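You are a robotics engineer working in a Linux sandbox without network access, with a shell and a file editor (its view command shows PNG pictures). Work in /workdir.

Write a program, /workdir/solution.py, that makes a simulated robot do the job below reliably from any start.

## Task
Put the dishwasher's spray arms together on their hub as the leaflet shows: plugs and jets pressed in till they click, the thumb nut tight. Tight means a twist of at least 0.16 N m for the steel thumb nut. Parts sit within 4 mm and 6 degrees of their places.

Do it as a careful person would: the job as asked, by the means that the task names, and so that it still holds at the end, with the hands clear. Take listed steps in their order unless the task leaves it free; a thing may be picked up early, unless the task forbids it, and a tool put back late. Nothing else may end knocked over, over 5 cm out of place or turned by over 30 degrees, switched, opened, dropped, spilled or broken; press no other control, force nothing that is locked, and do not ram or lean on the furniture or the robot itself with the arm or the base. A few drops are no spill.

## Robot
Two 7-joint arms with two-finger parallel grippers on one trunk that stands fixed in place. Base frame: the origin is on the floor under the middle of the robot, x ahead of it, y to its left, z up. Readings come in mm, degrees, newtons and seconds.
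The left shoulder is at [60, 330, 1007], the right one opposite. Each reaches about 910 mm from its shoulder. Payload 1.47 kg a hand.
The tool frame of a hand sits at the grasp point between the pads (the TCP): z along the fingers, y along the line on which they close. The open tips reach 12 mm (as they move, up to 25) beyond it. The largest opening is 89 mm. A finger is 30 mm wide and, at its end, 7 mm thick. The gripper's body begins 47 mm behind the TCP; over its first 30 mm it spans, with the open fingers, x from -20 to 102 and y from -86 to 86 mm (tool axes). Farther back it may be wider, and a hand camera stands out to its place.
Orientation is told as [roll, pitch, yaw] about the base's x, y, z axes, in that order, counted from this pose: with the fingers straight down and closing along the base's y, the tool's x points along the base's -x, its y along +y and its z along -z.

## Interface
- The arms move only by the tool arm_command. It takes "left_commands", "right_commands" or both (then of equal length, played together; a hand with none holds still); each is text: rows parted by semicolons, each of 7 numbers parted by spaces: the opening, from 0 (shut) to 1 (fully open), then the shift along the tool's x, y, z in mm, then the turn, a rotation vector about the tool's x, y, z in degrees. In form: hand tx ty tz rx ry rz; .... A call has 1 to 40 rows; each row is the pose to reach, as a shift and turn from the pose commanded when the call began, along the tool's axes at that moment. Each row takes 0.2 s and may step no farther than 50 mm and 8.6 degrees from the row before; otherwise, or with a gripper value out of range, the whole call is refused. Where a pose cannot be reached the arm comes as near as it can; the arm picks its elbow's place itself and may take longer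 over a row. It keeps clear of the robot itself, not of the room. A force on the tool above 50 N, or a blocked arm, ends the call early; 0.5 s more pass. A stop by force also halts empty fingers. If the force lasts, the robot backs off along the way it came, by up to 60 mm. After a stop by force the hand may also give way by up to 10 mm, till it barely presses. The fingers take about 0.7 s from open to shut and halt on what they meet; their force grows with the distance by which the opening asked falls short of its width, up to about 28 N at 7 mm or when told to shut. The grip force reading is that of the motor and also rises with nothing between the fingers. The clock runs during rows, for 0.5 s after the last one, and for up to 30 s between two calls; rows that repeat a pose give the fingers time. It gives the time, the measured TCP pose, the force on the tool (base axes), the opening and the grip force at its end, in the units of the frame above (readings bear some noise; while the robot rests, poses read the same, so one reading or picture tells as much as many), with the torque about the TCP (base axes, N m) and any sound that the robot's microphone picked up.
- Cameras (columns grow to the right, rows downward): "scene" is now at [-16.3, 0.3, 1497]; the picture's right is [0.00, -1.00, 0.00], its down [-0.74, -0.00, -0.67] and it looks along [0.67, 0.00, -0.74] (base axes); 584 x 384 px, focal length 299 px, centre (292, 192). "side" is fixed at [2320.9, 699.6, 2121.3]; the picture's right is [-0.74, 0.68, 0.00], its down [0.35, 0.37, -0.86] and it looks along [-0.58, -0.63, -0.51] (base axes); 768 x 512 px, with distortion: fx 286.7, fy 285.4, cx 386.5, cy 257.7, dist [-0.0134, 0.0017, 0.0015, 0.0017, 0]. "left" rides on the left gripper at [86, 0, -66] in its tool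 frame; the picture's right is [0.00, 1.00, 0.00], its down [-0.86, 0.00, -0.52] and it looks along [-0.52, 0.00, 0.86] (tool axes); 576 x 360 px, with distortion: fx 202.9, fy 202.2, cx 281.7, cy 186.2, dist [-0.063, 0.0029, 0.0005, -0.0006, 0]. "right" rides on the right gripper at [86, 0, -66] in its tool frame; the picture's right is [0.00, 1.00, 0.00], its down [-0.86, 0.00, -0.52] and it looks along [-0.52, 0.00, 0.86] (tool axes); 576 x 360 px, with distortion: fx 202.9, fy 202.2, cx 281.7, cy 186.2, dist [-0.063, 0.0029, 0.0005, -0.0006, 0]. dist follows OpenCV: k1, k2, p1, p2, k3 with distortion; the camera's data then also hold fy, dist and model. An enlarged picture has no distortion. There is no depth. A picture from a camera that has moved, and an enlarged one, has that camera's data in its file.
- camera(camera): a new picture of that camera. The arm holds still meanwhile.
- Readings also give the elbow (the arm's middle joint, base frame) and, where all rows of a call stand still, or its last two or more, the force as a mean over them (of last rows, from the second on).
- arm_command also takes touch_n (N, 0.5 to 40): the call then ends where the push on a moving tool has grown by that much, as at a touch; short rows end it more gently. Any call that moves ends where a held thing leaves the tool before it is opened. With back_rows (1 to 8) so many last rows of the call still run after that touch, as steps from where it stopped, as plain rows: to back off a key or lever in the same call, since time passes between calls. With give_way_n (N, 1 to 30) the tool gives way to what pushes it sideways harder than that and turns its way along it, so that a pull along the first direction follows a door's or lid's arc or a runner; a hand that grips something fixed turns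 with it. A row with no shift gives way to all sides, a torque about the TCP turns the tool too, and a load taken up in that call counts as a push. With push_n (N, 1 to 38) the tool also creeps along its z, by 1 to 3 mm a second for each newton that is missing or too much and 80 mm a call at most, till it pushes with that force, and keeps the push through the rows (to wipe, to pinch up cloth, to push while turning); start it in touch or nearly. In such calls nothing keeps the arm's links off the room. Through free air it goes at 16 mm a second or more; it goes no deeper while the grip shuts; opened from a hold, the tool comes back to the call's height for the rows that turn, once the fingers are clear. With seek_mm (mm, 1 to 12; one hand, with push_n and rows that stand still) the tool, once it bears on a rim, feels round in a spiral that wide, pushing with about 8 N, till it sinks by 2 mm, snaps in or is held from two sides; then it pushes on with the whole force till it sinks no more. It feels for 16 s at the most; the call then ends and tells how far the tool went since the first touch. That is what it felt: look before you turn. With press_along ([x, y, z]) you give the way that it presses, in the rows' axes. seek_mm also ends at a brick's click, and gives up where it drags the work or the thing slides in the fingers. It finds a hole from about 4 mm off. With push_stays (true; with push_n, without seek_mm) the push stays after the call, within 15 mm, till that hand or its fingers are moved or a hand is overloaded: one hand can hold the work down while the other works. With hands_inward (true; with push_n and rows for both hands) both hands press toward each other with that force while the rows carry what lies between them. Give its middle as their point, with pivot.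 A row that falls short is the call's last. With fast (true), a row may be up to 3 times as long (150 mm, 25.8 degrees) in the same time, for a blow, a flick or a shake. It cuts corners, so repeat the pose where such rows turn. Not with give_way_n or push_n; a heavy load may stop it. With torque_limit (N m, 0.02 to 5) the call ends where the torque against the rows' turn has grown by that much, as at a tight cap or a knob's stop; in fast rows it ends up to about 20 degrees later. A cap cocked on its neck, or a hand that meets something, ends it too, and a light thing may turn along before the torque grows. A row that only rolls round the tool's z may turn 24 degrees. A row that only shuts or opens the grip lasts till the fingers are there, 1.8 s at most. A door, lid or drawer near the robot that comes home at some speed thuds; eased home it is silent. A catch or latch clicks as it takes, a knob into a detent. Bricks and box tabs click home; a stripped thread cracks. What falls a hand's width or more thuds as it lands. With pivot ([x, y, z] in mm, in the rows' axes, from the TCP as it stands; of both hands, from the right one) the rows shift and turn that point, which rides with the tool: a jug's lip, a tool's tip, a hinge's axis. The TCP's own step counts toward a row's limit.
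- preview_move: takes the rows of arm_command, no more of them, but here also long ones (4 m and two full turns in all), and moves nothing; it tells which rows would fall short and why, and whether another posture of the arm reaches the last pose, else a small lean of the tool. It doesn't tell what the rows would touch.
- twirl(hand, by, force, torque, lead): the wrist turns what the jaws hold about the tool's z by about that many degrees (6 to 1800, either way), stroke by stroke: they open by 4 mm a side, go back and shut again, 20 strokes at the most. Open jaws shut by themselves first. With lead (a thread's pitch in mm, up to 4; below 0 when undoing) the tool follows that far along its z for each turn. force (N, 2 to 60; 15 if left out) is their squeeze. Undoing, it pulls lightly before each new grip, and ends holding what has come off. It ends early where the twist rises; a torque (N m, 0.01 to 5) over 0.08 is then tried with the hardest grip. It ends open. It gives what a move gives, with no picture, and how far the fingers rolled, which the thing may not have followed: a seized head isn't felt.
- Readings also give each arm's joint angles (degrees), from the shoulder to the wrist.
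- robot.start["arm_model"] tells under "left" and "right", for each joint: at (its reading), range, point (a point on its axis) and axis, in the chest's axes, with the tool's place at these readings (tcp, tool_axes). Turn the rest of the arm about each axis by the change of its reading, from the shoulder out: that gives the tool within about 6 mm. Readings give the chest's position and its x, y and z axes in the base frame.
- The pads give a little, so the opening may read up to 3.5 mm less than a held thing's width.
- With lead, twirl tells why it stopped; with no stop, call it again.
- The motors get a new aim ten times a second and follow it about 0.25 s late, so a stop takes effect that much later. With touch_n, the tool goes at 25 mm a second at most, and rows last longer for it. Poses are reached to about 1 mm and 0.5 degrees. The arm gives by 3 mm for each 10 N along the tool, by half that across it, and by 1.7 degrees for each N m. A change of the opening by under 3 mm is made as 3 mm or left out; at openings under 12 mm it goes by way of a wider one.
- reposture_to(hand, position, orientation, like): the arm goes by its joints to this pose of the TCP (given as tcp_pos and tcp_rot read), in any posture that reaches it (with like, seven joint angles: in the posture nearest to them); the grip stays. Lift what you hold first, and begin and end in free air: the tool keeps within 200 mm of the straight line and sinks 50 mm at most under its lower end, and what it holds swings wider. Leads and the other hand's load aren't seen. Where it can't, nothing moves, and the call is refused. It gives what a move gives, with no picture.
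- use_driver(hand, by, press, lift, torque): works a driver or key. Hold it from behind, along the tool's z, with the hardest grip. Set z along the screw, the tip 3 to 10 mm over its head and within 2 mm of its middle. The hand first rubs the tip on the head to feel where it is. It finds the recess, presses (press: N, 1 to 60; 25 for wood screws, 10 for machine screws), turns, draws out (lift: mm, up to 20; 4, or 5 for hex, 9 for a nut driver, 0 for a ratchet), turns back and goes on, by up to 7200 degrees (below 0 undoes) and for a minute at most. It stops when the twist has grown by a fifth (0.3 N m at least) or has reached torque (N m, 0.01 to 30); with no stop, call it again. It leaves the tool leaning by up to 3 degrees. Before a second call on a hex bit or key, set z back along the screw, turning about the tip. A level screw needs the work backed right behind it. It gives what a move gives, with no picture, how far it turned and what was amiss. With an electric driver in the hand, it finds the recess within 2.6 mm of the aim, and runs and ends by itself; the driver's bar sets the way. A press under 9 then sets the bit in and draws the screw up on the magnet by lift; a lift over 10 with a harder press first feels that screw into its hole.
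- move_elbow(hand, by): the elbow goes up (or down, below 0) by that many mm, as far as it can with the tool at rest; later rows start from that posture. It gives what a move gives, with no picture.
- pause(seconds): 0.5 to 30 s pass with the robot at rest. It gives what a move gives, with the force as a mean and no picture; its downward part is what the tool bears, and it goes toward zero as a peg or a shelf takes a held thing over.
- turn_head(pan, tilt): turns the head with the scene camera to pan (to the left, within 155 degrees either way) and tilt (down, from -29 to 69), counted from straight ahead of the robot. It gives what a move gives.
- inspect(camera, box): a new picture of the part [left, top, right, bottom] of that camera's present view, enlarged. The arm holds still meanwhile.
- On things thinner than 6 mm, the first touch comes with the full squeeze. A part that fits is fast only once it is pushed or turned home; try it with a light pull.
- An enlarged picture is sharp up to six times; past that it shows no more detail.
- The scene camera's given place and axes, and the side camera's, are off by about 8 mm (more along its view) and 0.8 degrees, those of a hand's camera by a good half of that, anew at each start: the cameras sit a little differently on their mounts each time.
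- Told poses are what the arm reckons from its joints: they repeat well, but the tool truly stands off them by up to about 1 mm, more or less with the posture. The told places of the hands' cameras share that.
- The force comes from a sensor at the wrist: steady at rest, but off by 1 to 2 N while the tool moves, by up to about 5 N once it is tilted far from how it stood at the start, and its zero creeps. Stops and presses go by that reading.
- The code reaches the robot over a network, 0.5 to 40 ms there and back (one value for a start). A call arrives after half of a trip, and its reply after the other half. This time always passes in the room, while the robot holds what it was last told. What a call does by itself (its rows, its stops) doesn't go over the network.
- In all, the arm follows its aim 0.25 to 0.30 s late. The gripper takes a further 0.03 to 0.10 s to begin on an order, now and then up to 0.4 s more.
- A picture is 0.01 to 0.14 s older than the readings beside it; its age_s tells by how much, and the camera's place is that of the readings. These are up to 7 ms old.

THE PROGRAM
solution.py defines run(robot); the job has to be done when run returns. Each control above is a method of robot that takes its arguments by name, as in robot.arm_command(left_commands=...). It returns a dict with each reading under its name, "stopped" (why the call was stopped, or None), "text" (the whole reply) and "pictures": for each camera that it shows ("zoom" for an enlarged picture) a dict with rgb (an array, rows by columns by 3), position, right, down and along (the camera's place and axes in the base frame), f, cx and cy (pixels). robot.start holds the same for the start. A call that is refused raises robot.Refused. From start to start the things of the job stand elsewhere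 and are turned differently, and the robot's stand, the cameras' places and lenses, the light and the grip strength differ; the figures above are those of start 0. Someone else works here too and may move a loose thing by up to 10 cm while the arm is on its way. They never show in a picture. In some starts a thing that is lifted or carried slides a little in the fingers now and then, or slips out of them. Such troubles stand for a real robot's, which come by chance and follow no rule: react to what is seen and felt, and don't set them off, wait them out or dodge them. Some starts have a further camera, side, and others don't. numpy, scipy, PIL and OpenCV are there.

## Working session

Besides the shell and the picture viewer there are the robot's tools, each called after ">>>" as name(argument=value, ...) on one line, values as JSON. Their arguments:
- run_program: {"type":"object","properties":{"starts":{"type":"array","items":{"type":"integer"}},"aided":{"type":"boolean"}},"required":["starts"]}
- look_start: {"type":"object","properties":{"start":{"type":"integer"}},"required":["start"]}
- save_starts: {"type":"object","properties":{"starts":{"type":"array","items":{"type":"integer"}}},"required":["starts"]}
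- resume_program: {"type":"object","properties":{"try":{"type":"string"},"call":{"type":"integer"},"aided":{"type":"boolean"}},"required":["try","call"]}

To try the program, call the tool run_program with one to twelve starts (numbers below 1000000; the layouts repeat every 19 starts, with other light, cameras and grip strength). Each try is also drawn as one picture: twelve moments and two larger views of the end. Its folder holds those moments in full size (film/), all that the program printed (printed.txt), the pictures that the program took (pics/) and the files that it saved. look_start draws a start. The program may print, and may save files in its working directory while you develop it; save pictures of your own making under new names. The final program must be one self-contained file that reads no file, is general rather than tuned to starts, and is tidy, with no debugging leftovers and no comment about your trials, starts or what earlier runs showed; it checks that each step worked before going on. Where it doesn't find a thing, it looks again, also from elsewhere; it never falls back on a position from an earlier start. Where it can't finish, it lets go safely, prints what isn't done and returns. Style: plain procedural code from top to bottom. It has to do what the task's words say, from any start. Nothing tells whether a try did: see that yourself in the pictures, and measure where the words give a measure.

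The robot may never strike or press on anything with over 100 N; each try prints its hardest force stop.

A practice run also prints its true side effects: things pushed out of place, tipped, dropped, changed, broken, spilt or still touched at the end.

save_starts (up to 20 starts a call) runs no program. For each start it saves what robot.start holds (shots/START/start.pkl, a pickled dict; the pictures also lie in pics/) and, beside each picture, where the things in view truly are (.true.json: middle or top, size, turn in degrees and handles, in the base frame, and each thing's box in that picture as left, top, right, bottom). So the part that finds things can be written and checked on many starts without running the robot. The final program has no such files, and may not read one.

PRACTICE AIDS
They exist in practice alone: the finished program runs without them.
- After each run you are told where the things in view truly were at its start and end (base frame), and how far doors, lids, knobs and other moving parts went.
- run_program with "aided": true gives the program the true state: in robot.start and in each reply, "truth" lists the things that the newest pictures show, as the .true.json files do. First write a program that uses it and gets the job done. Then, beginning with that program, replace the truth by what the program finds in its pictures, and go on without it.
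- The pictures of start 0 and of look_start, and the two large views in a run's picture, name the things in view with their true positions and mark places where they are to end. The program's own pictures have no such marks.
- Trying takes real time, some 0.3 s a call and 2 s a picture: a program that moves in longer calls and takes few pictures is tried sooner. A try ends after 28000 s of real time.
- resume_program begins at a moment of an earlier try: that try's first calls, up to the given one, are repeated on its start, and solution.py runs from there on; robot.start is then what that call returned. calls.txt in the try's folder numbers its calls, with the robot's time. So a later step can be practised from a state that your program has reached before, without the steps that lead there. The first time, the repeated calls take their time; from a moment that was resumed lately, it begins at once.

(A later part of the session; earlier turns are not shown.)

```bash
cd /workdir; cat src/50_steps.py; cat dev/dbg.py dev/build.sh dev/sum.sh dev/log.sh
```

```text
# ---------------------------------------------------------------- picking up and putting down

def grasp_for(hand, name, p, R, camera_side):
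    """The tool's pose for gripping a part that lies at p and R."""
    width = WIDTH[name]
    if abs(R[2, 2]) < 0.5:
        axis = level(R[:, 2])
        for roll in (0, 10, -10, 20, -20, 30, -30):
            tool = turn(axis, roll) @ leaning(bearing(camera_side * axis), 0)
            tcp = p + (PLUG_STUB + 17) * axis - 14 * tool[:, 2]
            if slack(hand, tcp + 60 * Z, tool) > 10:
                break
        return tcp, tool
    if 'arm' in name:
        tool = leaning(wrap(bearing(R[:, 0]) + 80, 180) - 80, 25)
    else:
        tool = leaning(radial(hand, p), 40)
    return p + GRIP_HEIGHT[name] * Z - lowest_corner(tool, width) - 2 * level(tool[:, 2]), tool


def pick_up(hand, name, p, R, camera_side=1):
    """Grips a loose part, looking at it again on the way down, and lifts it."""
    for height in (85, 85, 85, 35):
        tcp, tool = grasp_for(hand, name, p, R, camera_side)
        if height < 85 or np.linalg.norm(position(hand) - tcp - height * Z) > 10:
            travel(hand, tcp + height * Z, tool, WIDTH[name] + 18)
            quality, p, R = examine(hand, name, middle_of(name, p, R), 14 if height == 85 else 6)
            if quality < 0.35:
                raise Trouble(f'the {name} is not where it was')
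    tcp, tool = grasp_for(hand, name, p, R, camera_side)
    arrive(hand, tcp + 22 * Z, tool)
    free_force = reading(hand, 'ft_force')
    if move(hand, tcp, tool, step=4, touch_n=5):
        unload(hand, free_force)
        if position(hand)[2] > tcp[2] + 4:
            raise Trouble(f'the fingers met something on the way down to the {name}')
        shift(hand, 2 * Z)
    if abs(set_fingers(hand, 0) - WIDTH[name] + 0.5) > 3.5:
        set_fingers(hand, WIDTH[name] + 18)
        raise Trouble(f'the fingers did not close on the {name}')
    tcp, tool = pose(hand)
    state['held'][hand] = {'name': name, 'p': (p - tcp) @ tool * [1, 0, 1], 'R': tool.T @ R,
                           'taken at': (tcp, tool), 'side': camera_side}
    shift(hand, 25 * Z, step=6)
    see_held(hand)


def put_back(hand):
    """Sets the held part down where it was taken from."""
    p, R = state['held'][hand]['taken at']
    name = state['held'][hand]['name']
    travel(hand, p + 45 * Z, R)
    free_force = reading(hand, 'ft_force')
    move(hand, p - 6 * Z, R, step=3, touch_n=3)
    unload(hand, free_force)
    set_fingers(hand, WIDTH[name] + 18)
    rise(hand)


def tool_for(hand, point, axis, tool):
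    """The pose, near these tool axes, that puts the held part's origin at the point and its z along the axis."""
    held = state['held'][hand]
    swing = np.cross(tool @ held['R'][:, 2], axis)
    angle = np.degrees(np.arctan2(np.linalg.norm(swing), tool @ held['R'][:, 2] @ axis))
    tool = turn(swing / (np.linalg.norm(swing) + 1e-12), angle) @ tool
    return point - tool @ held['p'], tool


def held_origin(hand):
    p, R = pose(hand)
    return p + R @ state['held'][hand]['p']


def line_up(hand, point, axis, tool):
    """Brings the held part to a point, coming down the axis, with a last look at how it sits in the fingers."""
    creep(hand, *tool_for(hand, point, axis, tool), -axis, (22, 10))
    see_held(hand)
    creep(hand, *tool_for(hand, point, axis, tool), -axis, (6, 3, 0))


def let_go(hand, free_force, retreat):
    name = state['held'][hand]['name']
    unload(hand, free_force)
    set_fingers(hand, WIDTH[name] + 16)
    shift(hand, retreat, step=15)


# ---------------------------------------------------------------- the hub

def hub_in_reach():
    """Whether the right hand, which gets at the small parts, reaches both ends of an arm on the hub."""
    return np.linalg.norm(level(state['hub'] - SHOULDER['right'])) < state['hub range'] and 45 < state['hub'][1] < 150


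def place_for_hub(view):
    """The spot nearest the robot, in front of both hands, at which the hub stands clear of the trays."""
    mask = cv2.morphologyEx(colour_mask(view, 'tray').astype(np.uint8), cv2.MORPH_OPEN, np.ones((3, 3)))
    trays = []
    for contour in cv2.findContours(mask, cv2.RETR_EXTERNAL, cv2.CHAIN_APPROX_SIMPLE)[0]:
        rim = np.float32([sight_point(view, pixel + 0.5, state['table']['left'] + 14)[:2] for pixel in contour[:, 0]])
        if cv2.contourArea(rim) > 4000 and on_table(rim.mean(0)):
            trays.append(cv2.boxPoints(cv2.minAreaRect(rim)))
    spots = [np.array([x, y, 0.0]) for x in range(720, 800, 2) for y in range(60, 140, 5)
             if all(cv2.pointPolygonTest(tray, (x, y), True) < -85 - 9 for tray in trays)]
    if not spots:
        raise Trouble('there is no room for the hub')
    return min(spots, key=lambda spot: np.linalg.norm(level(spot - SHOULDER['right'])) + 0.8 * abs(spot[1] - 90))


def fetch_hub():
    """Finds the hub and, unless it stands well, slides it to where both hands can work on it."""
    park('right')
    goal = place_for_hub(search_hub('left'))
    state['hub range'] = max(np.linalg.norm(level(goal - SHOULDER['right'])) + 8, 815)
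    width, height = (36, 112) if 'thin arm' in state['mounted'] else (16, 90 if 'thick arm' in state['mounted'] else 52)
    for _ in range(3):
        if hub_in_reach():
            break
        hub = hub_at('left')
        tool = leaning(radial('left', hub), 40 if np.linalg.norm(level(hub - SHOULDER['left'])) < 820 else 52)
        grip = (height * Z - lowest_corner(tool, width) - 4 * level(tool[:, 2]))
        above = 110 * Z - 70 * level(tool[:, 2]) + max(90 - height, 0) * Z
        travel('left', hub + grip + above, tool, width + 30)
        if not see_hub('left'):
            raise Trouble('the hub is not where it was')
        hub = hub_at('left')
        arrive('left', hub + grip + 0.35 * above, tool)
        free_force = reading('left', 'ft_force')
        if move('left', hub + grip, tool, step=5, touch_n=6) or abs(set_fingers('left', 0) - width) > 4:
            set_fingers('left', width + 30)
            shift('left', above)
            raise Trouble('the fingers did not close on the hub')
        corner = np.array([goal[0], hub[1], 0] if goal[0] > hub[0] else [hub[0], goal[1], 0])
        for spot, tolerance in ((corner, 15), (goal, 3)):
            for _ in range(6):
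                lack = level(spot + grip - position('left'))
                if np.linalg.norm(lack) < tolerance or shift('left', lack, step=8):
                    break
        unload('left', free_force)
        set_fingers('left', width + 30)
        shift('left', above)
        if not see_hub('left', level(goal) + state['table']['left'] * Z):
            raise Trouble('the hub is not where it was put')
    if not hub_in_reach():
        raise Trouble('the hub could not be brought into reach')
    if 'thick arm' in state['mounted']:
        travel('left', *over_hub('left'))
        see_arms('left')
    state['hub known'] = True


def over_hub(hand):
    """A pose from which the hand's camera sees the hub and its arms."""
    hub = hub_at(hand)
    toward = radial(hand, hub)
    return hub + 225 * Z - 95 * heading(toward), leaning(toward, 42)


def confirm_hub(hand):
    """Measures the hub from where the hand is; if it has been moved, it will have to be fetched again."""
    if not (see_hub(hand) and hub_in_reach()):
        state['hub known'] = False
        raise Trouble('the hub is not where it was')


def take(hand, name):
    """Sees to it that the hub stands well, the other hand is out of the way and this hand holds the part."""
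    if not state['hub known']:
        if state['held']['left']:
            put_back('left')
        fetch_hub()
    park('right' if hand == 'left' else 'left')
    if not state['held'][hand]:
        p, R = search(hand, name)
        if 'arm' in name:
            state['lay'] = state.get('lay', wrap(bearing(R[:, 0]) + 90, 180) - 90)
        if name == 'plug':
            end = max(state['open ends'], key=lambda end: end * -R[1, 2])
            pick_up(hand, name, p, R, -end)
        else:
            pick_up(hand, name, p, R)


# ---------------------------------------------------------------- the leaflet's steps

def over_stud(hand, name, tool):
    """Brings the held part to just above the stud."""
    p, R = tool_for(hand, hub_at(hand) + (STUD_TOP + 28) * Z, Z, tool)
    aside = 45 * R[:, 1] if 'arm' in name else 0
    travel(hand, p - 50 * heading(bearing(R[:, 2])) + aside, R)
    confirm_hub(hand)
    line_up(hand, hub_at(hand) + (STUD_TOP + 3) * Z, Z, tool)


def slide_on(hand, name):
    """Slides the ring or an arm down the spindle."""
    take(hand, name)
    toward = radial('right', state['hub'])
    yaw = state['yaw'].get('thick arm', toward - 90)
    tool = leaning(toward, 40) if name == 'ring' else leaning(yaw, 25)
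    over_stud(hand, name, tool)
    free_force = reading(hand, 'ft_force')
    # The spindle would meet the gripper's body before the ring is quite down; it slides the rest by itself.
    bottom = state['table'][hand] + SEAT[name] + (10 if name == 'ring' else 0)
    shift(hand, (bottom - held_origin(hand)[2]) * Z, step=5, touch_n=7)
    if held_origin(hand)[2] > state['table'][hand] + 105:
        unload(hand, free_force)
        rise(hand)
        raise Trouble(f'the {name} did not go onto the spindle')
    let_go(hand, free_force, 30 * Z - 40 * tool[:, 2])
    travel(hand, *over_hub(hand))
    p = hub_at(hand) + SEAT[name] * Z
    screens = placed(SHAPES['hub'], hub_at(hand), np.eye(3))
    quality, q, _ = fit(look(hand, p + HEIGHT[name] * Z, 40), SHAPES[name][:2], p, np.eye(3), [2, 2, 4, 0, 0, 0], screens)
    if quality < 0.3 or abs(q[2] - p[2]) > 4:
        raise Trouble(f'the {name} does not sit on the hub')
    state['mounted'].append(name)
    if 'arm' in name:
        state['yaw'][name] = yaw
        see_arms(hand)


def outward(name, end):
    """The direction from the hub to an arm's right (1) or left (-1) end."""
    return end * heading(state['yaw'][name])


def see_end(hand, end, plugged):
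    """Measures an end of the thick arm, with its plug if it has one. Gives the middle of its mouth."""
    hub = hub_at(hand) + (SEAT['thick arm'] + TUBE_HEIGHT) * Z
    out = outward('thick arm', end)
    shape = [drum(-150, 0, 15.2), drum(0, 0, 11.8)]
    if plugged:
        shape += placed(SHAPES['plug'], (1 - PLUG_STUB) * Z, np.eye(3))
    view = look(hand, hub + TUBE_END * out, 60)
    turns = [turn(Z, bearing(out) + a) @ turn(Y, 90) for a in np.arange(-12, 12.1, 0.5)]
    _, p, R = best_of(view, shape, [(hub + TUBE_END * R[:, 2], R) for R in turns], 3, 1.5)
    quality, p, R = fit(view, shape, p, R, [2, 2, 1, 0, 0, 0.5], span=2.0)
    if quality < 0.25:
        state['hub known'] = False
        raise Trouble('the end of the thick arm is not where it was')
    state['yaw']['thick arm'] = bearing(end * (p - hub))
    return p


def plug_tool(end):
    """Tool axes for holding a plug at an end: leaning over from the right arm's side, the camera to the left."""
    along = heading(state['yaw']['thick arm'])
    return turn(along, 43) @ leaning(bearing(-along), 0)


def start_plug():
    """Sticks a plug into an open end of the thick arm."""
    take('right', 'plug')
    end = -state['held']['right']['side']
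    mouth = hub_at('right') + (SEAT['thick arm'] + TUBE_HEIGHT) * Z + TUBE_END * outward('thick arm', end)
    p, R = tool_for('right', mouth, outward('thick arm', end), plug_tool(end))
    travel('right', p - 65 * R[:, 2] - 45 * R[:, 0], R)
    mouth = see_end('right', end, False)
    out = outward('thick arm', end)
    p, R = tool_for('right', mouth + 25 * out, out, plug_tool(end))
    arrive('right', p - 50 * R[:, 2], R)
    line_up('right', mouth + 3 * out, out, plug_tool(end))
    free_force = reading('right', 'ft_force')
    shift('right', -18 * out, step=2, touch_n=5)
    if (mouth - held_origin('right')) @ out < 7:
        unload('right', free_force)
        shift('right', 25 * out, step=8)
        raise Trouble('the plug did not go into the tube')
    let_go('right', free_force, -65 * R[:, 2])
    state['open ends'].remove(end)


def press_plugs():
    """Presses both plugs home, one hand against the other, so that the hub isn't pushed away."""
    if not state['hub known']:
        fetch_hub()
    ends, inward, free_force = {'right': 1, 'left': -1}, {}, {}
    for hand, end in ends.items():
        out = outward('thick arm', end)
        if hand == 'left':
            tool = leaning(bearing(-out), 25)
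        else:
            tool = turn(out, 45) @ turn(np.cross(Z, out), 6) @ leaning(bearing(-out), 0)
        corner = max((tool @ [x, 0, tip_length(0) - 0.5] for x in (-15, 15)), key=lambda c: -c @ out)
        back = hub_at(hand) + (SEAT['thick arm'] + TUBE_HEIGHT) * Z + (TUBE_END + 19) * out
        travel(hand, back - corner + 35 * out - 75 * tool[:, 2], tool, 40)
        back = see_end(hand, end, True) + 19 * out
        set_fingers(hand, 0)
        creep(hand, back - corner - 2 * Z + 6 * out, tool, -out, (20, 8, 0))
        inward[hand], free_force[hand] = -out, reading(hand, 'ft_force')
    for hand in ends:
        shift(hand, 14 * inward[hand], step=2, touch_n=3)
    pushed = 0
    while state['clicks'] < state['plug clicks'] and pushed < 60:
        if min((free_force[hand] - reading(hand, 'ft_force')) @ inward[hand] for hand in ends) > 39:
            break
        pushed += 3
        if call('arm_command', **{hand + '_commands': rows(hand, line(hand, position(hand) + 3 * inward[hand], None, 3, 2))
                                  for hand in ends})['stopped']:
            break
    call('arm_command', **{hand + '_commands': rows(hand, line(hand, position(hand) - (pushed + 20) * inward[hand],
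                                                               None, (pushed + 20) / 11.5, 1)) for hand in ends})
    for hand in ends:
        shift(hand, -60 * pose(hand)[1][:, 2])
        park(hand)
    if state['clicks'] < state['plug clicks']:
        raise Trouble('a plug did not click')


def see_socket(hand, at):
    """Measures a socket of the thin arm. Gives the middle of its mouth."""
    hub = hub_at(hand) + (SEAT['thin arm'] + SOCKET_TOP) * Z
    shape = [drum(0, 0, 8.2), drum(0, 0, 4.9)]
    view = look(hand, hub + at * heading(state['yaw']['thin arm']), 38)
    turns = np.arange(-24, 25, 4) / abs(at) * 57.3 + state['yaw']['thin arm']
    _, p, R = best_of(view, shape, [(hub + at * heading(yaw), np.eye(3)) for yaw in turns], 4, 0.7)
    quality, p, R = fit(view, shape, p, R, [2, 2, 1, 0, 0, 0], span=1.0)
    if quality < 0.45:
        state['hub known'] = False
        raise Trouble('a socket of the thin arm is not where it was')
    state['yaw']['thin arm'] = bearing((p - hub) * at)
    return p


def press_jet(name, at):
    """Presses a jet into the socket that lies so far along the thin arm."""
    take('right', name)
    mouth = hub_at('right') + (SEAT['thin arm'] + SOCKET_TOP) * Z + at * heading(state['yaw']['thin arm'])
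    toward = radial('right', mouth)
    tool = leaning(toward, 40)
    travel('right', *tool_for('right', mouth + 35 * Z - 40 * heading(toward), Z, tool))
    mouth = see_socket('right', at)
    line_up('right', mouth + 3 * Z, Z, tool)
    free_force, clicks = reading('right', 'ft_force'), state['clicks']
    shift('right', -18 * Z, step=2, touch_n=4)
    if mouth[2] - held_origin('right')[2] < 4:
        unload('right', free_force)
        shift('right', 25 * Z, step=8)
        raise Trouble(f'the {name} did not go into its socket')
    for _ in range(20):
        if state['clicks'] > clicks or (reading('right', 'ft_force') - free_force)[2] > 39:
            break
        if shift('right', -3 * Z, hold=2):
            break
    if state['clicks'] == clicks:
        unload('right', free_force)
        shift('right', 30 * Z, step=4)
        raise Trouble(f'the {name} did not click')
    let_go('right', free_force, 45 * Z)


def twist_on(hand, axis_point):
    """The torque on the hand about the upright axis through a point."""
    arm = (position(hand) - axis_point) / 1000
    return (reading(hand, 'torque') + np.cross(arm, reading(hand, 'ft_force')))[2]


def screw_nut():
    """Sets the nut on the stud and turns it down, a quarter turn at a time, till it is tight."""
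    take('right', 'nut')
    toward = radial('right', state['hub'])
    over_stud('right', 'nut', leaning(toward, 40))
    shift('right', -12 * Z, step=1.5, touch_n=3)
    grip, point = state['held']['right']['p'], level(state['hub']) + held_origin('right')[2] * Z
    at = lambda angle: (point - leaning(toward + angle, 40) @ grip, leaning(toward + angle, 40))
    start = 0
    for _ in range(45):
        before = twist_on('right', point)
        stopped = follow('right', [at(a) for a in np.arange(start - 5, -41, -5)], torque_limit=0.3)
        if stopped:
            break
        point = point - PITCH * (start + 40) / 360 * Z * (point[2] > state['table']['right'] + SEAT['nut'])
        set_fingers('right', 45)
        follow('right', [at(a) for a in np.arange(-32, 41, 8)] + [at(40)])
        set_fingers('right', 0)
        start = 40
    set_fingers('right', 45)
    shift('right', 50 * Z)
    state['mounted'].append('nut')


def attempt(what, step, *arguments):
    """Tries a step several times. Tells whether it worked."""
    for _ in range(5):
        try:
            step(*arguments)
            return True
        except (Trouble, state['robot'].Refused) as trouble:
            print(f'{what}: {trouble}')
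    return False


def run(robot):
    hands = ('right', 'left')
    state.update({'robot': robot, 'readings': dict(robot.start), 'clicks': 0, 'plug clicks': 2, 'lens': {},
                  'opening': dict.fromkeys(hands, 88.8), 'held': dict.fromkeys(hands),
                  'correction': dict.fromkeys(hands, np.zeros(6)), 'table': dict.fromkeys(hands, 740.0),
                  'doubt': dict.fromkeys(hands, 6.0), 'calibrated': set(),
                  'hub known': False, 'mounted': [], 'yaw': {}, 'open ends': [1, -1]})
    for hand in hands:
        note_lens(hand)
    for hand in hands:
        reposture(hand, np.array([500.0, 300.0 * SIDE[hand], 980.0]), leaning(0, 15))
    park('left')
    steps = [('the right camera', calibrate, 'right', 'ring'), ('parking', park, 'right'),
             ('the left camera', calibrate, 'left', 'thick arm'),
             ('the bearing ring', slide_on, 'right', 'ring'), ('the thick arm', slide_on, 'left', 'thick arm'),
             ('the first plug', start_plug), ('the second plug', start_plug), ('pressing the plugs', press_plugs),
             ('the thin arm', slide_on, 'left', 'thin arm')]
    steps += [(f'a {name}', press_jet, name, at) for name, at in zip(['blue jet'] * 2 + ['yellow jet'] * 2, SOCKETS)]
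    steps += [('the nut', screw_nut)]
    for index, step in enumerate(steps):
        if not attempt(*step):
            print('Not done: ' + ', '.join(step[0] for step in steps[index:]))
            break
    for hand in hands:
        park(hand)


# ================= practice-only logging
import pickle as _pk, traceback as _tb, builtins as _b, time as _time, inspect as _ins
np.set_printoptions(suppress=True,precision=1,linewidth=200)
_LOG=open('log.txt','w'); _REC=[]; _D={'n':0,'truth':[],'seen':{},'depth':0}
def print(*a): _LOG.write(' '.join(str(x) for x in a)+'\n'); _LOG.flush()
_NM={'hub':'hub','ring':'ring','thick arm':'thick','thin arm':'thin','plug':'plug','blue jet':'blue','yellow jet':'yellow','nut':'nut'}
def _tr(name,mid):
    T=[t for t in _D['truth'] if _NM[name] in t['name']]
    if not T: return 'no truth'
    t=min(T,key=lambda t:np.linalg.norm(np.array(t['centre'])-mid)); return f"err={mid-t['centre']} tyaw={t['yaw']} tilt={t['tilt']}"
_call=call
def call(control,**k):
    _D['n']+=1
    try: r=_call(control,**k)
    except Exception as e: print(f"  #{_D['n']} {control} REFUSED {e}"); raise
    if 'truth' in r and r.get('pictures'):
        _D['truth']=r['truth']
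        for t in r['truth']:
            if 'tray' in t['name'] or 'hub' in t['name'] or 'leaflet' in t['name']:
                o=_D['seen'].get(t['name'])
                if o is not None and np.abs(np.array(o)-t['centre']).max()>3: print('!! moved',t['name'],o,t['centre'],t['yaw'])
                _D['seen'][t['name']]=t['centre']
    if control not in('inspect','camera'):
        ex=' | '.join(l[:230] for l in r['text'].split('\n') if not l.startswith(('left_','right_','time_s','chest','head pan','left joints allow','right joints allow','stops so far')))
        for h in('left','right'):
            if h+'_commands' in k or k.get('hand')==h:
                f=lambda v:' '.join(f'{x:g}' for x in v)
                print(f"  #{_D['n']} t={r['time_s']} {h[0]} p={f(r[h+'_tcp_pos'])} r={f(r[h+'_tcp_rot'])} F={f(r[h+'_ft_force'])} T={f(r[h+'_torque'])} w={r[h+'_gripper_width']} j={f(np.round(r[h+'_joint angles']))} {'' if control=='arm_command' else control} {ex}")
    else: _D['pic']={a:b for a,b in list(r['pictures'].values())[0].items() if a!='rgb'}
    return r
_look=look
def look(hand,at=None,half=None,into_hand=False):
    v=_look(hand,at,half,into_hand); fr=_ins.stack()
    _REC.append(dict(n=_D['n'],h=hand,tag=fr[1].function,up=[f.function for f in fr[2:7]],cam=_D['pic'],pose=pose(hand),w=float(reading(hand,'gripper_width')),truth=_D['truth'],zoom=True,into=into_hand,fits=[],
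        state=_pk.loads(_pk.dumps({k:x for k,x in state.items() if k not in('robot','readings')}))))
    v['rec']=_REC[-1]; return v
_fit=fit
def fit(view,shape,p,R,freedom,screens=(),**k):
    o=_fit(view,shape,p,R,freedom,screens,**k); view['rec']['fits'].append(dict(q=o[0],p=o[1],R=o[2],p0=p,R0=R,shape=shape,screens=list(screens))); _D['q']=_D.get('q',[])[-3:]+[round(float(o[0]),2)]; _D['qs'].append(round(float(o[0]),2)); return o
_D['qs']=[]
def _wrap(name,tell):
    f=globals()[name]
    def g(*a,**k):
        _D['qs']=[]; o=None
        try:
            o=f(*a,**k); return o
        finally:
            try: print(f"> {len(_REC)-1} {name} {' '.join(str(x) for x in a if isinstance(x,(str,int)))} q={_D['qs'][-7:]}",tell(o,*a))
            except Exception as e: print(f"> {len(_REC)-1} {name} q={_D['qs'][-7:]} FAILED")
    globals()[name]=g
_wrap('examine',lambda o,h,n,*a:f"{middle_of(n,*o[1:])} z={o[2][:,2].round(1)} yaw={bearing(o[2][:,0]):.1f} "+_tr(n,middle_of(n,*o[1:])))
_wrap('see_hub',lambda o,h,*a:f"{o} {state['hub']} "+_tr('hub',state['hub']+64.5*Z))
_wrap('see_arms',lambda o,h:f"{ {k:round(float(v),1) for k,v in state['yaw'].items()} } true "+str([t['yaw'] for t in _D['truth'] if 'wash' in t['name'] or 'rinse arm' in t['name']]))
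def _held(o,h):
    H=state['held'][h]; p,R=pose(h); m=middle_of(H['name'],H['p'],H['R']); z=H['R'][:,2]
    return f"{H['name']} mid={m} pitch={np.degrees(np.arctan2(z[0],-z[2])):.1f} "+_tr(H['name'],p+R@m)
_wrap('see_held',_held)
def _end(o,h,end,pl):
    T=[t for t in _D['truth'] if 'wash' in t['name']]
    return f"{o} yaw={state['yaw']['thick arm']:.1f} "+(f"err={o-T[0]['centre']-end*205*heading(T[0]['yaw'])} tyaw={T[0]['yaw']}" if T else '')
_wrap('see_end',_end)
def _sock(o,h,at):
    T=[t for t in _D['truth'] if 'rinse arm' in t['name']]
    return f"{o} yaw={state['yaw']['thin arm']:.1f} "+(f"err={o-T[0]['centre']-at*heading(T[0]['yaw'])-11.5*Z} tyaw={T[0]['yaw']}" if T else '')
_wrap('see_socket',_sock)
_wrap('calibrate',lambda o,h,n:f"{state['correction'][h].round(2).tolist()} table={state['table'][h]:.1f}")
_wrap('place_for_hub',lambda o,v:o)
_attempt=attempt
def attempt(what,step,*a):
    print('==',what,'#',_D['n'],'cpu',round(_time.process_time())); o=_attempt(what,step,*a); _pk.dump(_REC,open('rec.pkl','wb')); return o
_run=run
def run(robot):
    try: _run(robot)
    except Exception: print(_tb.format_exc())
    _pk.dump(_REC,open('rec.pkl','wb')); print('== end #',_D['n'],'cpu',round(_time.process_time()))
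#!/bin/bash
cd /workdir; if [ "$1" = final ]; then cat src/*.py > solution.py; else cat src/*.py dev/dbg.py $1 > solution.py; fi; python3 -m py_compile solution.py
#!/bin/bash
# sum.sh run-prefix : findings and troubles
d=$(ls -d /workdir/runs/$1* | head -1); grep -v -E '^  #' $d/log.txt | cut -c1-${2:-190}
#!/bin/bash
# usage: log.sh from to  (latest run)
d=$(ls -dt /workdir/runs/* | head -1); cut -c1-${3:-200} $d/log.txt | sed 's/ T=[^w]* w=/ w=/' | sed -n "$1,$2p"; tail -1 $d/calls.txt | cut -c1-100
```

```bash
cd /workdir; ls runs | tail -5; ls runs/021*/ | head; dev/sum.sh 021 | sed -n 70,140p; grep -n -B6 -A6 REFUSED runs/021*/log.txt | cut -c1-260
```

```text
017_start14
018_start14
019_start14
020_start14
021_start14
calls.txt
film
film.png
log.txt
pics
printed.txt
rec.pkl
solution.py
== a yellow jet # 371 cpu 14
> 98 examine right yellow jet 14 q=[0.74, 0.44, 0.48] [ 673.6 -267.1  756.7] z=[0. 0. 1.] yaw=0.0 err=[-0.4 -0.1 -1.3] tyaw=6.0 tilt=0
> 99 examine right yellow jet 14 q=[0.87, 0.38, 0.51] [ 674.1 -267.7  756.8] z=[0. 0. 1.] yaw=0.0 err=[ 0.1 -0.7 -1.2] tyaw=6.0 tilt=0
> 100 examine right yellow jet 6 q=[0.85, 0.47, 0.5] [ 674.4 -267.6  756.8] z=[0. 0. 1.] yaw=0.0 err=[ 0.4 -0.6 -1.2] tyaw=6.0 tilt=0
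> 101 see_held right q=[0.82] yellow jet mid=[-14.2   0.4  26.3] pitch=40.4 err=[ 0.2 -0.3 -3. ] tyaw=6.0 tilt=0
> 102 see_socket right -80 q=[0.81] [715.3 129.2 852.5] yaw=-59.5 err=[ 0.3 -1.  -2. ] tyaw=-60.0
> 103 see_held right q=[0.79] yellow jet mid=[-14.1   0.2  26.6] pitch=40.5 err=[ 1.2  0.1 -3.6] tyaw=35.0 tilt=0
== the nut # 412 cpu 15
> 105 examine right nut 14 q=[0.48] [ 550.  -282.   750.6] z=[0. 0. 1.] yaw=0.0 err=[-0.   1.  -2.4] tyaw=6.0 tilt=0
> 106 examine right nut 14 q=[0.17] [690.6 368.5 746.6] z=[0. 0. 1.] yaw=0.0 err=[140.6 651.5  -6.4] tyaw=6.0 tilt=0
> 107 examine right nut 14 q=[0.24] [813.3 173.8 746.6] z=[0. 0. 1.] yaw=0.0 err=[263.3 456.8  -6.4] tyaw=6.0 tilt=0
> 108 examine right nut 14 q=[0.22] [766.8 272.5 746.6] z=[0. 0. 1.] yaw=0.0 err=[216.8 555.5  -6.4] tyaw=6.0 tilt=0
> 109 examine right nut 14 q=[0.46] [ 550.9 -283.4  750.5] z=[0. 0. 1.] yaw=0.0 err=[ 0.9 -0.4 -2.5] tyaw=6.0 tilt=0
> 110 examine right nut 6 q=[0.56] [ 550.3 -282.8  751.4] z=[0. 0. 1.] yaw=0.0 err=[ 0.3  0.2 -1.6] tyaw=6.0 tilt=0
> 111 see_held right q=[0.67] nut mid=[-11.2   0.3  22.7] pitch=40.3 err=[ 0.6 -0.1 -1.7] tyaw=6.0 tilt=0
> 113 see_hub right q=[0.49, 0.5] True [756.   60.7 736.8] err=[ 1.  -0.3 -3.7] tyaw=-92.0 tilt=0
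> 114 see_held right q=[0.64] nut mid=[-10.9   0.2  23. ] pitch=39.6 err=[ 1.1  0.1 -1.9] tyaw=29.0 tilt=0
== end # 539 cpu 17
44-  #62 t=73.2 r p=537.7 -210.9 772.6 r=0 39.9 -166.1 F=-0.4 -0.3 0.3 T=0.03 -0.02 0.01 w=58.1 j=-25 24 34 131 -154 12 141  
45-  #63 t=74.9 r p=537.9 -211.1 772.6 r=0.3 40.4 -165.9 F=-0.1 -0.3 0.4 T=0.01 0.01 0 w=39.6 j=-25 24 34 132 -155 13 141  
46-  #64 t=76.6 r p=537.3 -211.4 797.6 r=0.3 40.4 -166 F=0 -0.1 -0.1 T=0.01 0 0 w=39.6 j=-26 20 35 132 -152 9 141  
47-> 29 see_held right q=[0.76] ring mid=[-11.8   0.5  22. ] pitch=39.9 err=[ 1.5 -0.7 -1.8] tyaw=6.0 tilt=1
48-  #66 t=79.4 r p=538.1 -211.3 928.3 r=0 40.2 -166.2 F=-0.2 -0.1 -0.1 T=0.02 -0.01 0 w=39.6 j=-93 27 101 142 -87 17 66  
49-  #67 t=81.6 r p=470.4 -429.8 980 r=-0.2 14.8 170.3 F=0 0.5 0.3 T=-0.05 0 -0.01 w=39.6 j=-120 49 119 135 -51 65 34  
50:  #68 reposture_to REFUSED it found no way there; nothing moved
51-the bearing ring: it found no way there; nothing moved
52-  #69 t=85.7 r p=710.5 32.1 925.5 r=0.7 40.1 -150.4 F=0.3 -0.2 0.2 T=-0.01 0.04 -0.01 w=39.6 j=-13 52 57 87 -76 33 44  
53-  #70 t=86.7 r p=706.3 34.8 926.3 r=0.3 39.7 -150.5 F=0 -0.2 -0.1 T=0.02 0.01 0 w=39.6 j=-13 52 58 87 -75 33 44  
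54-> 31 see_hub right q=[0.58, 0.75] True [756.1  60.5 736.6] err=[ 1.1 -0.5 -3.9] tyaw=-92.0 tilt=0
55-  #73 t=88.3 r p=751.8 58.4 922.3 r=0.3 39.7 -150.6 F=-0.1 -0.3 0.5 T=0 0.02 0.01 w=39.6 j=-4 60 56 71 -72 37 35  
56-  #74 t=89.2 r p=750.8 58.4 910.2 r=0.7 40.2 -150.4 F=0 -0.3 0.2 T=0.01 0.02 0.01 w=39.6 j=-4 61 54 72 -74 35 37  
```

```bash
cd /workdir; sed -n '/== the nut/,$p' runs/021*/log.txt | cut -c1-250 | tail -50
```

```text
  #491 t=630.1 r p=753.7 55.1 897.6 r=-0.1 39.6 -110.7 F=-2.2 0.8 0.1 T=0.03 0.01 0.02 w=33.7 j=-3 66 53 60 -23 41 -42  
  #492 t=633.9 r p=750.2 61.4 897.1 r=-0.3 40.1 168.6 F=-1.1 0.9 -0.1 T=0.04 -0.06 -0.02 w=33.7 j=40 55 -10 60 -32 42 68  
  #493 t=634.8 r p=750.2 61.4 897.2 r=-0.3 40.1 168.6 F=-0.5 -0.1 -0.1 T=0 -0.08 0 w=44.9 j=40 55 -10 60 -32 42 68  
  #494 t=637.6 r p=753.1 54.8 896.4 r=0.3 39.9 -110.2 F=0.1 -0.4 -0.1 T=0.03 -0.01 0 w=44.9 j=-3 66 52 60 -22 40 -43  
  #495 t=639.0 r p=753.1 54.9 896.5 r=0.3 39.9 -110.2 F=0.2 -0.6 0.1 T=0.04 -0.01 -0.01 w=34.1 j=-3 66 52 60 -22 40 -43  
  #496 t=642.8 r p=749.6 61.3 896.5 r=-0.1 39.6 169.1 F=-2.9 -2 -0.2 T=0 -0.09 0 w=34.1 j=40 55 -9 59 -31 42 67  
  #497 t=643.7 r p=749.7 62.3 897.7 r=-0.2 39.6 169.1 F=-0.4 0.1 -0.1 T=0 -0.09 -0.02 w=45.1 j=40 55 -9 59 -31 42 67  
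  #498 t=646.4 r p=754.2 54.3 895.7 r=0 40 -110.8 F=0 -0.3 0 T=0.03 -0.02 -0.01 w=45.1 j=-3 66 52 60 -22 40 -42  
  #499 t=647.4 r p=753.4 54.8 895.9 r=-0.1 40 -110.8 F=0.9 1.8 -0.2 T=0.09 0 0.02 w=33.7 j=-3 66 52 60 -22 40 -42  
  #500 t=651.2 r p=749.7 61.3 895.6 r=0 40.2 169.4 F=-1.5 0.6 0 T=0 -0.03 0 w=33.2 j=40 54 -10 60 -32 41 67  
  #501 t=652.1 r p=749.7 61.4 897.2 r=0 40.3 169.4 F=-0.5 0.1 0.1 T=-0.01 -0.07 -0.01 w=44.9 j=40 54 -9 60 -32 42 67  
  #502 t=654.9 r p=754 55.2 896.2 r=0 40 -111.1 F=0.3 -0.3 0 T=0.03 0 0.01 w=44.9 j=-3 66 52 61 -22 40 -42  
  #503 t=656.4 r p=753.6 55.3 896.3 r=-0.1 39.9 -110.9 F=-2.5 -0.9 0.5 T=0.02 0.03 0.03 w=33.2 j=-3 66 52 60 -22 40 -42  
  #504 t=660.1 r p=750.1 61.2 895.9 r=0 40.2 169.1 F=-1.5 0.6 0 T=0.02 -0.04 0.01 w=33.2 j=41 55 -10 60 -31 42 67  
  #505 t=661.0 r p=749.5 61.7 896.6 r=0 40.2 169.1 F=-0.3 0.2 -0.1 T=-0.04 -0.05 -0.04 w=44.9 j=41 55 -10 60 -31 42 67  
  #506 t=663.8 r p=754.4 54.7 895.7 r=0 39.9 -110.6 F=0 -0.3 -0.1 T=0.02 -0.02 -0.01 w=44.9 j=-3 66 52 60 -22 40 -43  
  #507 t=664.7 r p=753.6 55.2 895.7 r=-0.2 39.9 -110.7 F=-1.4 0.2 0.1 T=0.04 0.05 0.01 w=34.1 j=-3 66 52 60 -21 40 -43  
  #508 t=668.4 r p=750 61.2 895.5 r=-0.2 39.8 169.2 F=-2.2 0.4 0.1 T=0 -0.03 -0.03 w=34.1 j=41 55 -11 60 -30 41 66  
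  #509 t=669.4 r p=750.3 61 896.7 r=-0.2 39.9 169.2 F=-0.5 0.1 0 T=-0.01 -0.08 -0.02 w=45.1 j=41 55 -11 60 -30 41 66  
  #510 t=672.1 r p=754 55.5 895.5 r=0.2 40 -110.7 F=0.1 -0.4 -0.2 T=0.06 -0.01 0.01 w=45.1 j=-3 66 52 61 -21 39 -42  
  #511 t=673.2 r p=753.8 55.5 895.6 r=0.2 40 -110.7 F=0.2 -0.5 -0.1 T=0.05 0.02 0.01 w=33.7 j=-3 66 52 61 -21 39 -42  
  #512 t=677.1 r p=750.3 61 895.2 r=-0.1 40.1 169.3 F=1.5 -0.4 -0.1 T=-0.04 -0.08 -0.04 w=33.7 j=41 55 -11 60 -31 41 67  
  #513 t=678.1 r p=749 61.8 896 r=-0.1 40.1 169.3 F=-0.2 -0.1 -0.2 T=0.01 -0.05 -0.02 w=44.9 j=41 54 -11 60 -31 41 67  
  #514 t=680.8 r p=753.8 54.9 895.6 r=-0.1 39.7 -110.9 F=0.2 -0.1 -0.3 T=0.03 0.02 0.03 w=44.9 j=-3 66 51 60 -21 40 -42  
  #515 t=682.3 r p=753.5 55.2 895.4 r=-0.2 39.7 -110.9 F=-1.9 0.7 -0.2 T=0.08 0.05 0.04 w=33.2 j=-3 66 51 60 -21 40 -42  
  #516 t=686.0 r p=749.9 61.1 895.3 r=-0.2 40 169 F=-1.4 0.3 -0.1 T=0.01 -0.06 -0.02 w=32.8 j=41 55 -12 60 -30 41 66  
  #517 t=686.9 r p=750 61.1 895.5 r=-0.2 40.1 169 F=-0.3 0.2 0 T=-0.02 -0.05 -0.03 w=45.5 j=41 55 -12 60 -30 41 66  
  #518 t=689.7 r p=753.1 55.3 895.8 r=-0.1 40 -110.6 F=0.1 -0.5 -0.1 T=0.05 -0.02 0.01 w=45.5 j=-3 66 52 60 -21 40 -43  
  #519 t=690.6 r p=753.5 55 895.9 r=0 40 -110.6 F=0 -0.5 1.7 T=0.04 0.02 0.01 w=34.1 j=-3 66 52 60 -21 40 -43  
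  #520 t=694.4 r p=749.9 61.3 895.8 r=0 40.2 169.2 F=1.6 -0.8 2 T=0 -0.1 -0.04 w=34.1 j=42 55 -12 60 -30 41 67  
  #521 t=695.3 r p=749.1 62.6 894.6 r=0.1 40 169.3 F=-0.2 0.1 -0.2 T=-0.02 -0.07 -0.03 w=45.1 j=42 55 -11 60 -30 42 66  
  #522 t=698.0 r p=753.8 54.2 895.4 r=-0.2 40.3 -110.8 F=0.4 -0.5 -0.1 T=0.05 0.03 0.03 w=45.1 j=-3 66 52 61 -21 40 -43  
  #523 t=699.2 r p=753.4 54.6 895.6 r=-0.1 39.9 -110.7 F=-0.9 -0.4 0.1 T=0.05 0.02 0.02 w=33.7 j=-3 66 52 60 -21 40 -43  
  #524 t=702.9 r p=749.9 61.5 895.5 r=0 39.9 169.2 F=-3.1 -2 0.9 T=-0.02 -0.02 -0.01 w=33.7 j=42 55 -12 60 -30 41 66  
  #525 t=703.8 r p=749.9 62.4 894.3 r=0 39.9 169.2 F=-0.3 -0.1 -0.1 T=0 -0.09 -0.01 w=45.1 j=42 55 -12 60 -30 41 66  
  #526 t=706.6 r p=754.4 53.7 895.3 r=0.3 40.3 -110.4 F=0.2 -0.5 -0.2 T=0.06 0 0.03 w=45.1 j=-3 66 52 61 -21 39 -43  
  #527 t=707.5 r p=753.3 54.4 895.3 r=0.1 40.3 -110.4 F=-1.9 -0.1 -0.1 T=0.07 0.07 0.02 w=32.8 j=-3 66 52 61 -21 39 -43  
  #528 t=711.2 r p=749.5 61.5 895.1 r=0.1 39.9 169.1 F=-5.4 -1.6 -0.2 T=0.03 -0.06 0 w=32.8 j=42 55 -12 60 -29 42 66  
  #529 t=712.6 r p=749.6 61.4 895.4 r=0.1 40 169 F=-0.5 -0.1 -0.2 T=-0.01 -0.1 -0.01 w=45.1 j=42 55 -12 60 -30 42 66  
  #530 t=715.3 r p=754.2 55 893.9 r=0 39.8 -110.7 F=0.4 -0.4 -0.2 T=0.05 0.01 0.03 w=45.1 j=-3 66 51 60 -21 40 -43  
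  #531 t=716.8 r p=753.9 55.5 894 r=-0.2 39.8 -110.7 F=-2.8 -1.3 0.1 T=0.04 -0.01 0.01 w=33.7 j=-3 66 51 60 -21 40 -43  
  #532 t=720.5 r p=750.5 61.2 894.1 r=0 40.3 169.1 F=1.8 1.2 -0.1 T=0.03 -0.1 0.04 w=33.7 j=42 55 -13 60 -29 41 66  
  #533 t=721.5 r p=750.1 62.1 894 r=0 40.3 169.1 F=-0.3 0 0 T=-0.01 -0.07 -0.02 w=45.1 j=42 55 -13 60 -29 41 66  
  #534 t=724.2 r p=754.1 54.1 894.4 r=-0.1 40.1 -110.7 F=0.2 -0.4 0.1 T=0.03 0.01 0.02 w=45.1 j=-3 66 51 61 -20 39 -43  
  #535 t=725.4 r p=753.6 54.4 894.4 r=-0.1 40.1 -110.8 F=0.2 -0.5 -0.1 T=0.07 0.02 0.02 w=34.1 j=-3 66 51 61 -20 39 -43  
  #536 t=729.5 r p=748.6 60 894.5 r=0 39.7 -178.6 F=-0.7 0.7 -0.2 T=-0.11 -0.08 -0.22 w=32.8 j=38 50 -8 69 -30 30 55  stopped in row 15 (right hand): the torque grew by the amount asked; the commanded pose is now the measured one
  #537 t=730.9 r p=748.8 59.7 894.7 r=0.1 39.8 -178.3 F=-0.1 -0.4 0 T=0.02 -0.04 0.01 w=45.5 j=38 50 -8 70 -30 30 55  
  #538 t=732.0 r p=748.8 60.3 944.9 r=0.1 39.8 -178.4 F=0 0 0 T=0 -0.03 -0.01 w=45.5 j=37 47 -6 67 -28 35 51  
  #539 t=736.4 r p=471 -430.9 978.5 r=-0.2 14.9 170.2 F=-0.4 -0.1 -0.5 T=0 -0.1 -0.01 w=45.5 j=9 -21 -22 139 -10 46 3  
== end # 539 cpu 17
```

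```bash
cd /workdir; cat runs/021*/printed.txt | head -40; sed -n '/== the first plug/,/== the thin arm/p' runs/021*/log.txt | grep -E 'heard|stopped|==' | cut -c1-250; sed -n '/== the thin arm/,/== the nut/p' runs/021*/log.txt | grep -B1 -E 'heard|==' | cut -c1-250;  sed -n '/== the nut/,$p' runs/021*/log.txt | grep '^  #' | head -30 | cut -c1-220
```

```text
== the first plug # 123 cpu 7
== the second plug # 153 cpu 8
  #180 t=220.0 r p=639.6 251.5 814.9 r=43.2 0.7 -60.6 F=-0.9 0.8 0.2 T=0.02 -0.01 0 w=33.7 j=67 69 -34 64 34 15 -84  stopped in row 10 (right hand): the force on the tool changed by as much as was asked; the commanded pose now lies on the row's line,
== pressing the plugs # 182 cpu 9
  #198 t=245.2 r p=857.1 -158.7 817.8 r=45.1 4.6 -57.3 F=0.4 -1.3 0.7 T=0 -0.02 -0.01 w=0.0 j=11 62 -1 62 55 24 -155  stopped in row 7 (right hand): the force on the tool changed by as much as was asked; the commanded pose now lies on the row's line,
  #199 t=246.9 l p=636.6 279.2 818.5 r=0 25.2 118.7 F=-0.6 0 -0.2 T=0 -0.08 0.04 w=0.0 j=125 -46 -121 114 -28 32 -47  stopped in row 6 (left hand): the force on the tool changed by as much as was asked; the commanded pose now lies on the row's line, 
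  #203 t=251.4 l p=639.9 278.2 817.3 r=0.1 24.4 119.3 F=-8.4 12.1 1.1 T=0.19 0.03 0.02 w=0.0 j=126 -46 -122 112 -28 32 -46  heard: snap
  #203 t=251.4 r p=855 -160.1 820.4 r=45.1 3.8 -58.3 F=4.3 -10.4 1.1 T=-0.12 -0.08 -0.14 w=0.0 j=11 61 -1 64 55 22 -155  heard: snap
  #208 t=257.1 l p=643.2 279.6 814.6 r=0.4 23.1 120.1 F=-20.4 28.9 3.1 T=0.43 0.17 -0.04 w=0.0 j=128 -46 -123 111 -28 34 -45  heard: snap
  #208 t=257.1 r p=850.7 -160.2 824.3 r=45.2 3 -59.2 F=5.8 -20.3 3.5 T=-0.24 -0.12 -0.24 w=0.0 j=12 59 -1 66 55 20 -155  heard: snap
== the thin arm # 215 cpu 9
== the thin arm # 215 cpu 9
--
> 75 see_arms left q=[0.56, 0.61] {'thick arm': -60.8, 'thin arm': -61.2} true [-61.0, -61.0]
== a blue jet # 250 cpu 12
--
  #288 t=354.7 r p=837.3 -87.2 875 r=0.6 43.3 -162 F=-1 0.7 24 T=0.12 -0.11 0.02 w=16.1 j=20 54 -3 72 7 11 -5  
  #289 t=355.8 r p=837.8 -87.3 874.3 r=0.2 43.5 -162.2 F=-0.9 0.3 25.7 T=0.26 -0.03 0.07 w=16.5 j=20 54 -3 72 7 11 -5  heard: snap
--
  #296 t=363.6 r p=833.9 -89.1 920.1 r=0.7 40.8 -162.1 F=-0.1 0 0.2 T=-0.01 -0.02 0 w=31.7 j=20 49 -4 70 6 20 -4  
== a blue jet # 296 cpu 13
--
  #329 t=399.9 r p=669.1 205.9 876.7 r=0 42.4 -138.9 F=0.1 -0.6 14.4 T=0.05 -0.12 0 w=16.1 j=45 53 -5 72 10 12 -6  
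  #330 t=401.0 r p=669 206.3 875.8 r=0.3 42.6 -138.6 F=0.4 -0.7 16.2 T=-0.07 -0.17 0.01 w=16.1 j=45 53 -5 72 9 12 -6  heard: snap
--
  #336 t=407.4 r p=666.7 205 921.2 r=-0.2 40.8 -139 F=0 -0.3 0 T=0.02 -0.03 0.01 w=31.7 j=45 49 -5 71 9 20 -5  
== a yellow jet # 336 cpu 13
--
  #365 t=441.1 r p=791.9 -10.6 881.6 r=0.4 41 -156 F=-1.1 -0.3 10.8 T=0.03 -0.03 0 w=16.1 j=35 51 -14 75 28 15 -18  
  #366 t=442.2 r p=792.1 -10.6 880.9 r=0.1 41.2 -156.2 F=-1 -1.1 12.5 T=0.15 0.04 0.03 w=16.1 j=35 51 -14 75 28 15 -19  heard: snap
--
  #371 t=447.5 r p=790.4 -12.2 924.3 r=0.1 40.4 -156.2 F=-0.4 -0.2 0.1 T=0.01 -0.07 -0.01 w=31.7 j=36 47 -16 75 26 20 -16  
== a yellow jet # 371 cpu 14
--
  #405 t=485.6 r p=713.2 128.4 881.8 r=0.4 43 -144.8 F=-1 -0.1 21.9 T=0.06 -0.13 0 w=16.1 j=48 51 -16 76 34 12 -23  
  #406 t=486.8 r p=713.5 128.9 880.9 r=0.6 43 -144.7 F=-1.1 0 22.8 T=0.01 -0.14 0 w=16.1 j=48 51 -16 76 34 12 -23  heard: snap
--
  #412 t=493.4 r p=710.3 127.7 924.3 r=0.2 40.7 -144.9 F=0 -0.2 0.2 T=0 0.01 0 w=31.7 j=50 47 -20 75 31 20 -19  
== the nut # 412 cpu 15
  #413 t=496.6 r p=568.7 -200 1010.1 r=-0.3 33.1 179.7 F=-0.2 0.1 0.2 T=-0.03 -0.03 -0.03 w=88.9 j=138 18 -123 133 13 25 8  
  #414 t=497.5 r p=571.1 -199.8 1010.2 r=0.4 33.1 -179.9 F=-0.5 0.1 0.1 T=-0.01 -0.08 -0.03 w=88.9 j=136 18 -122 133 12 25 8  
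  #420 t=500.5 r p=469.9 -430.3 980.2 r=0.1 14.9 170.2 F=0.1 0.1 0 T=-0.02 -0.01 -0.02 w=88.9 j=134 23 -151 139 18 48 -18  
  #421 t=504.1 r p=470.4 -430.1 979.8 r=0.2 14.8 170.1 F=-0.3 0.1 0.1 T=-0.02 -0.05 0 w=88.9 j=-4 -20 -9 139 -3 46 -1 reposture_to 
  #422 t=505.8 r p=544.5 -282.3 929.2 r=-0.5 40.3 -174.7 F=-0.2 0.5 0.2 T=-0.06 -0.03 -0.07 w=51.9 j=8 -8 -2 153 2 -5 -2  
  #423 t=507.2 r p=544.4 -283.4 859.7 r=0.1 40.1 -174.3 F=-0.2 0 0.3 T=-0.01 -0.03 -0.03 w=51.9 j=5 5 0 155 -0 -20 0  
  #425 t=508.4 r p=545.1 -283.5 809.8 r=0.1 39.8 -174.8 F=-0.5 -0.1 0.1 T=0.01 -0.07 0 w=51.9 j=6 16 0 153 1 -29 -0  
  #427 t=509.4 r p=545.1 -283.1 797.9 r=0.1 39.8 -174.3 F=-0.4 0 0.2 T=0 -0.05 0 w=51.9 j=5 19 0 153 -0 -32 -0  
  #428 t=511.3 r p=545.5 -283 775.7 r=0.1 40.2 -174.2 F=-0.5 -0.1 0.2 T=0.01 -0.05 -0.01 w=51.9 j=5 25 0 152 0 -36 -0  
  #429 t=512.5 r p=545.3 -283.9 775.6 r=0.2 40.2 -174.2 F=-0.4 -0.5 0.4 T=-0.01 -0.02 -0.02 w=34.1 j=5 25 0 152 -0 -36 -0  
  #430 t=514.2 r p=545.5 -283.3 800.8 r=0.1 40.2 -174.2 F=-0.4 -0.2 -0.7 T=0.01 -0.03 0 w=34.1 j=5 19 0 153 -0 -32 -0  
  #432 t=516.2 r p=544.3 -283.7 928.9 r=0.2 40.2 -174.2 F=-0.7 -0.3 -0.9 T=0.01 -0.1 0 w=34.1 j=6 -8 -1 153 -2 -5 1  
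  #433 t=519.2 r p=708.4 32.3 927.8 r=0 40.5 -150.9 F=-0.4 -0.2 -0.8 T=-0.01 -0.05 -0.02 w=34.1 j=7 38 25 92 -40 16 28  
  #434 t=520.1 r p=706.9 33.8 928.6 r=0.1 40.4 -150.9 F=-0.2 -0.2 -0.9 T=0.01 -0.02 -0.01 w=34.1 j=7 38 25 92 -40 16 28  
  #437 t=521.8 r p=750.2 57.9 924.6 r=0.5 40 -150.1 F=-0.2 -0.2 -0.8 T=0.02 -0.04 -0.01 w=34.1 j=11 48 26 75 -38 23 22  
  #438 t=522.8 r p=750.3 58 913.7 r=-0.1 40.3 -151 F=-0.2 -0.1 -0.6 T=0 -0.01 -0.02 w=34.1 j=11 49 25 76 -39 21 24  
  #440 t=523.8 r p=750.7 58.1 909.2 r=0.2 39.6 -150.3 F=-0.2 -0.2 -0.6 T=0 -0.01 -0.01 w=34.1 j=11 49 25 75 -38 22 23  
  #441 t=524.7 r p=749.9 57.7 906.2 r=0.2 39.6 -150.8 F=-0.3 -0.1 -0.8 T=0 -0.04 -0.02 w=34.1 j=12 49 24 75 -39 22 24  
  #442 t=525.6 r p=750.3 57.6 902.1 r=0.2 39.6 -150.8 F=0.5 0.2 -0.8 T=0.03 -0.03 -0.01 w=34.1 j=12 50 24 75 -39 21 24  
  #443 t=526.8 r p=750.6 57.6 900.5 r=0.2 39.6 -150.8 F=-0.3 -0.2 0 T=0.02 -0.07 -0.03 w=34.1 j=12 50 24 75 -39 21 24  stopped in row 3 (right hand): the force on the tool changed by as much as was asked; the commanded p
  #444 t=528.9 r p=750 61.5 900.6 r=0.2 39.8 169.6 F=1.1 -1.4 0.1 T=0.02 -0.02 -0.04 w=34.1 j=35 54 -0 58 -41 45 70  
  #445 t=529.9 r p=749 62.3 900.4 r=0.2 39.8 169.6 F=-0.4 0.2 0.2 T=-0.02 -0.06 -0.03 w=45.1 j=35 54 0 58 -41 45 70  
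  #446 t=532.6 r p=754 55.1 900.3 r=0.3 40.1 -110.4 F=0.1 -0.4 0 T=0.04 0 0.02 w=45.1 j=-5 68 56 60 -28 41 -40  
  #447 t=534.0 r p=753.5 55.6 900.7 r=0.2 40.1 -110.3 F=-2.3 0.6 0.3 T=0.05 0 0 w=33.7 j=-5 68 57 60 -28 41 -40  
  #448 t=537.7 r p=749.9 61.2 900.5 r=-0.2 39.9 168.8 F=-1.5 1.6 0.1 T=0.04 -0.02 0.03 w=33.2 j=36 54 -1 59 -40 45 70  
  #449 t=538.6 r p=749.9 61.1 900.4 r=-0.1 39.9 168.8 F=-0.3 0 0 T=-0.01 -0.05 0 w=44.9 j=36 54 -1 59 -40 45 70  
  #450 t=541.5 r p=753.9 54.7 899.7 r=0.2 39.9 -110.6 F=0.1 -0.1 0 T=0.02 -0.01 0 w=44.9 j=-4 67 56 60 -27 41 -40  
  #451 t=542.6 r p=753.4 55.3 899.7 r=0.1 39.9 -110.6 F=-1.2 -0.2 0 T=0.07 0 0.01 w=33.2 j=-4 67 56 60 -27 41 -40  
  #452 t=547.2 r p=750 61.5 899.7 r=0 40.1 169.5 F=-1.6 0.3 0 T=0.02 -0.06 -0.03 w=33.2 j=36 54 -2 59 -39 44 69  
  #453 t=548.9 r p=750.8 61.5 899.6 r=0 40.1 169.6 F=-0.5 0.1 0 T=-0.02 -0.09 -0.02 w=44.9 j=36 54 -2 59 -39 44 69  
```

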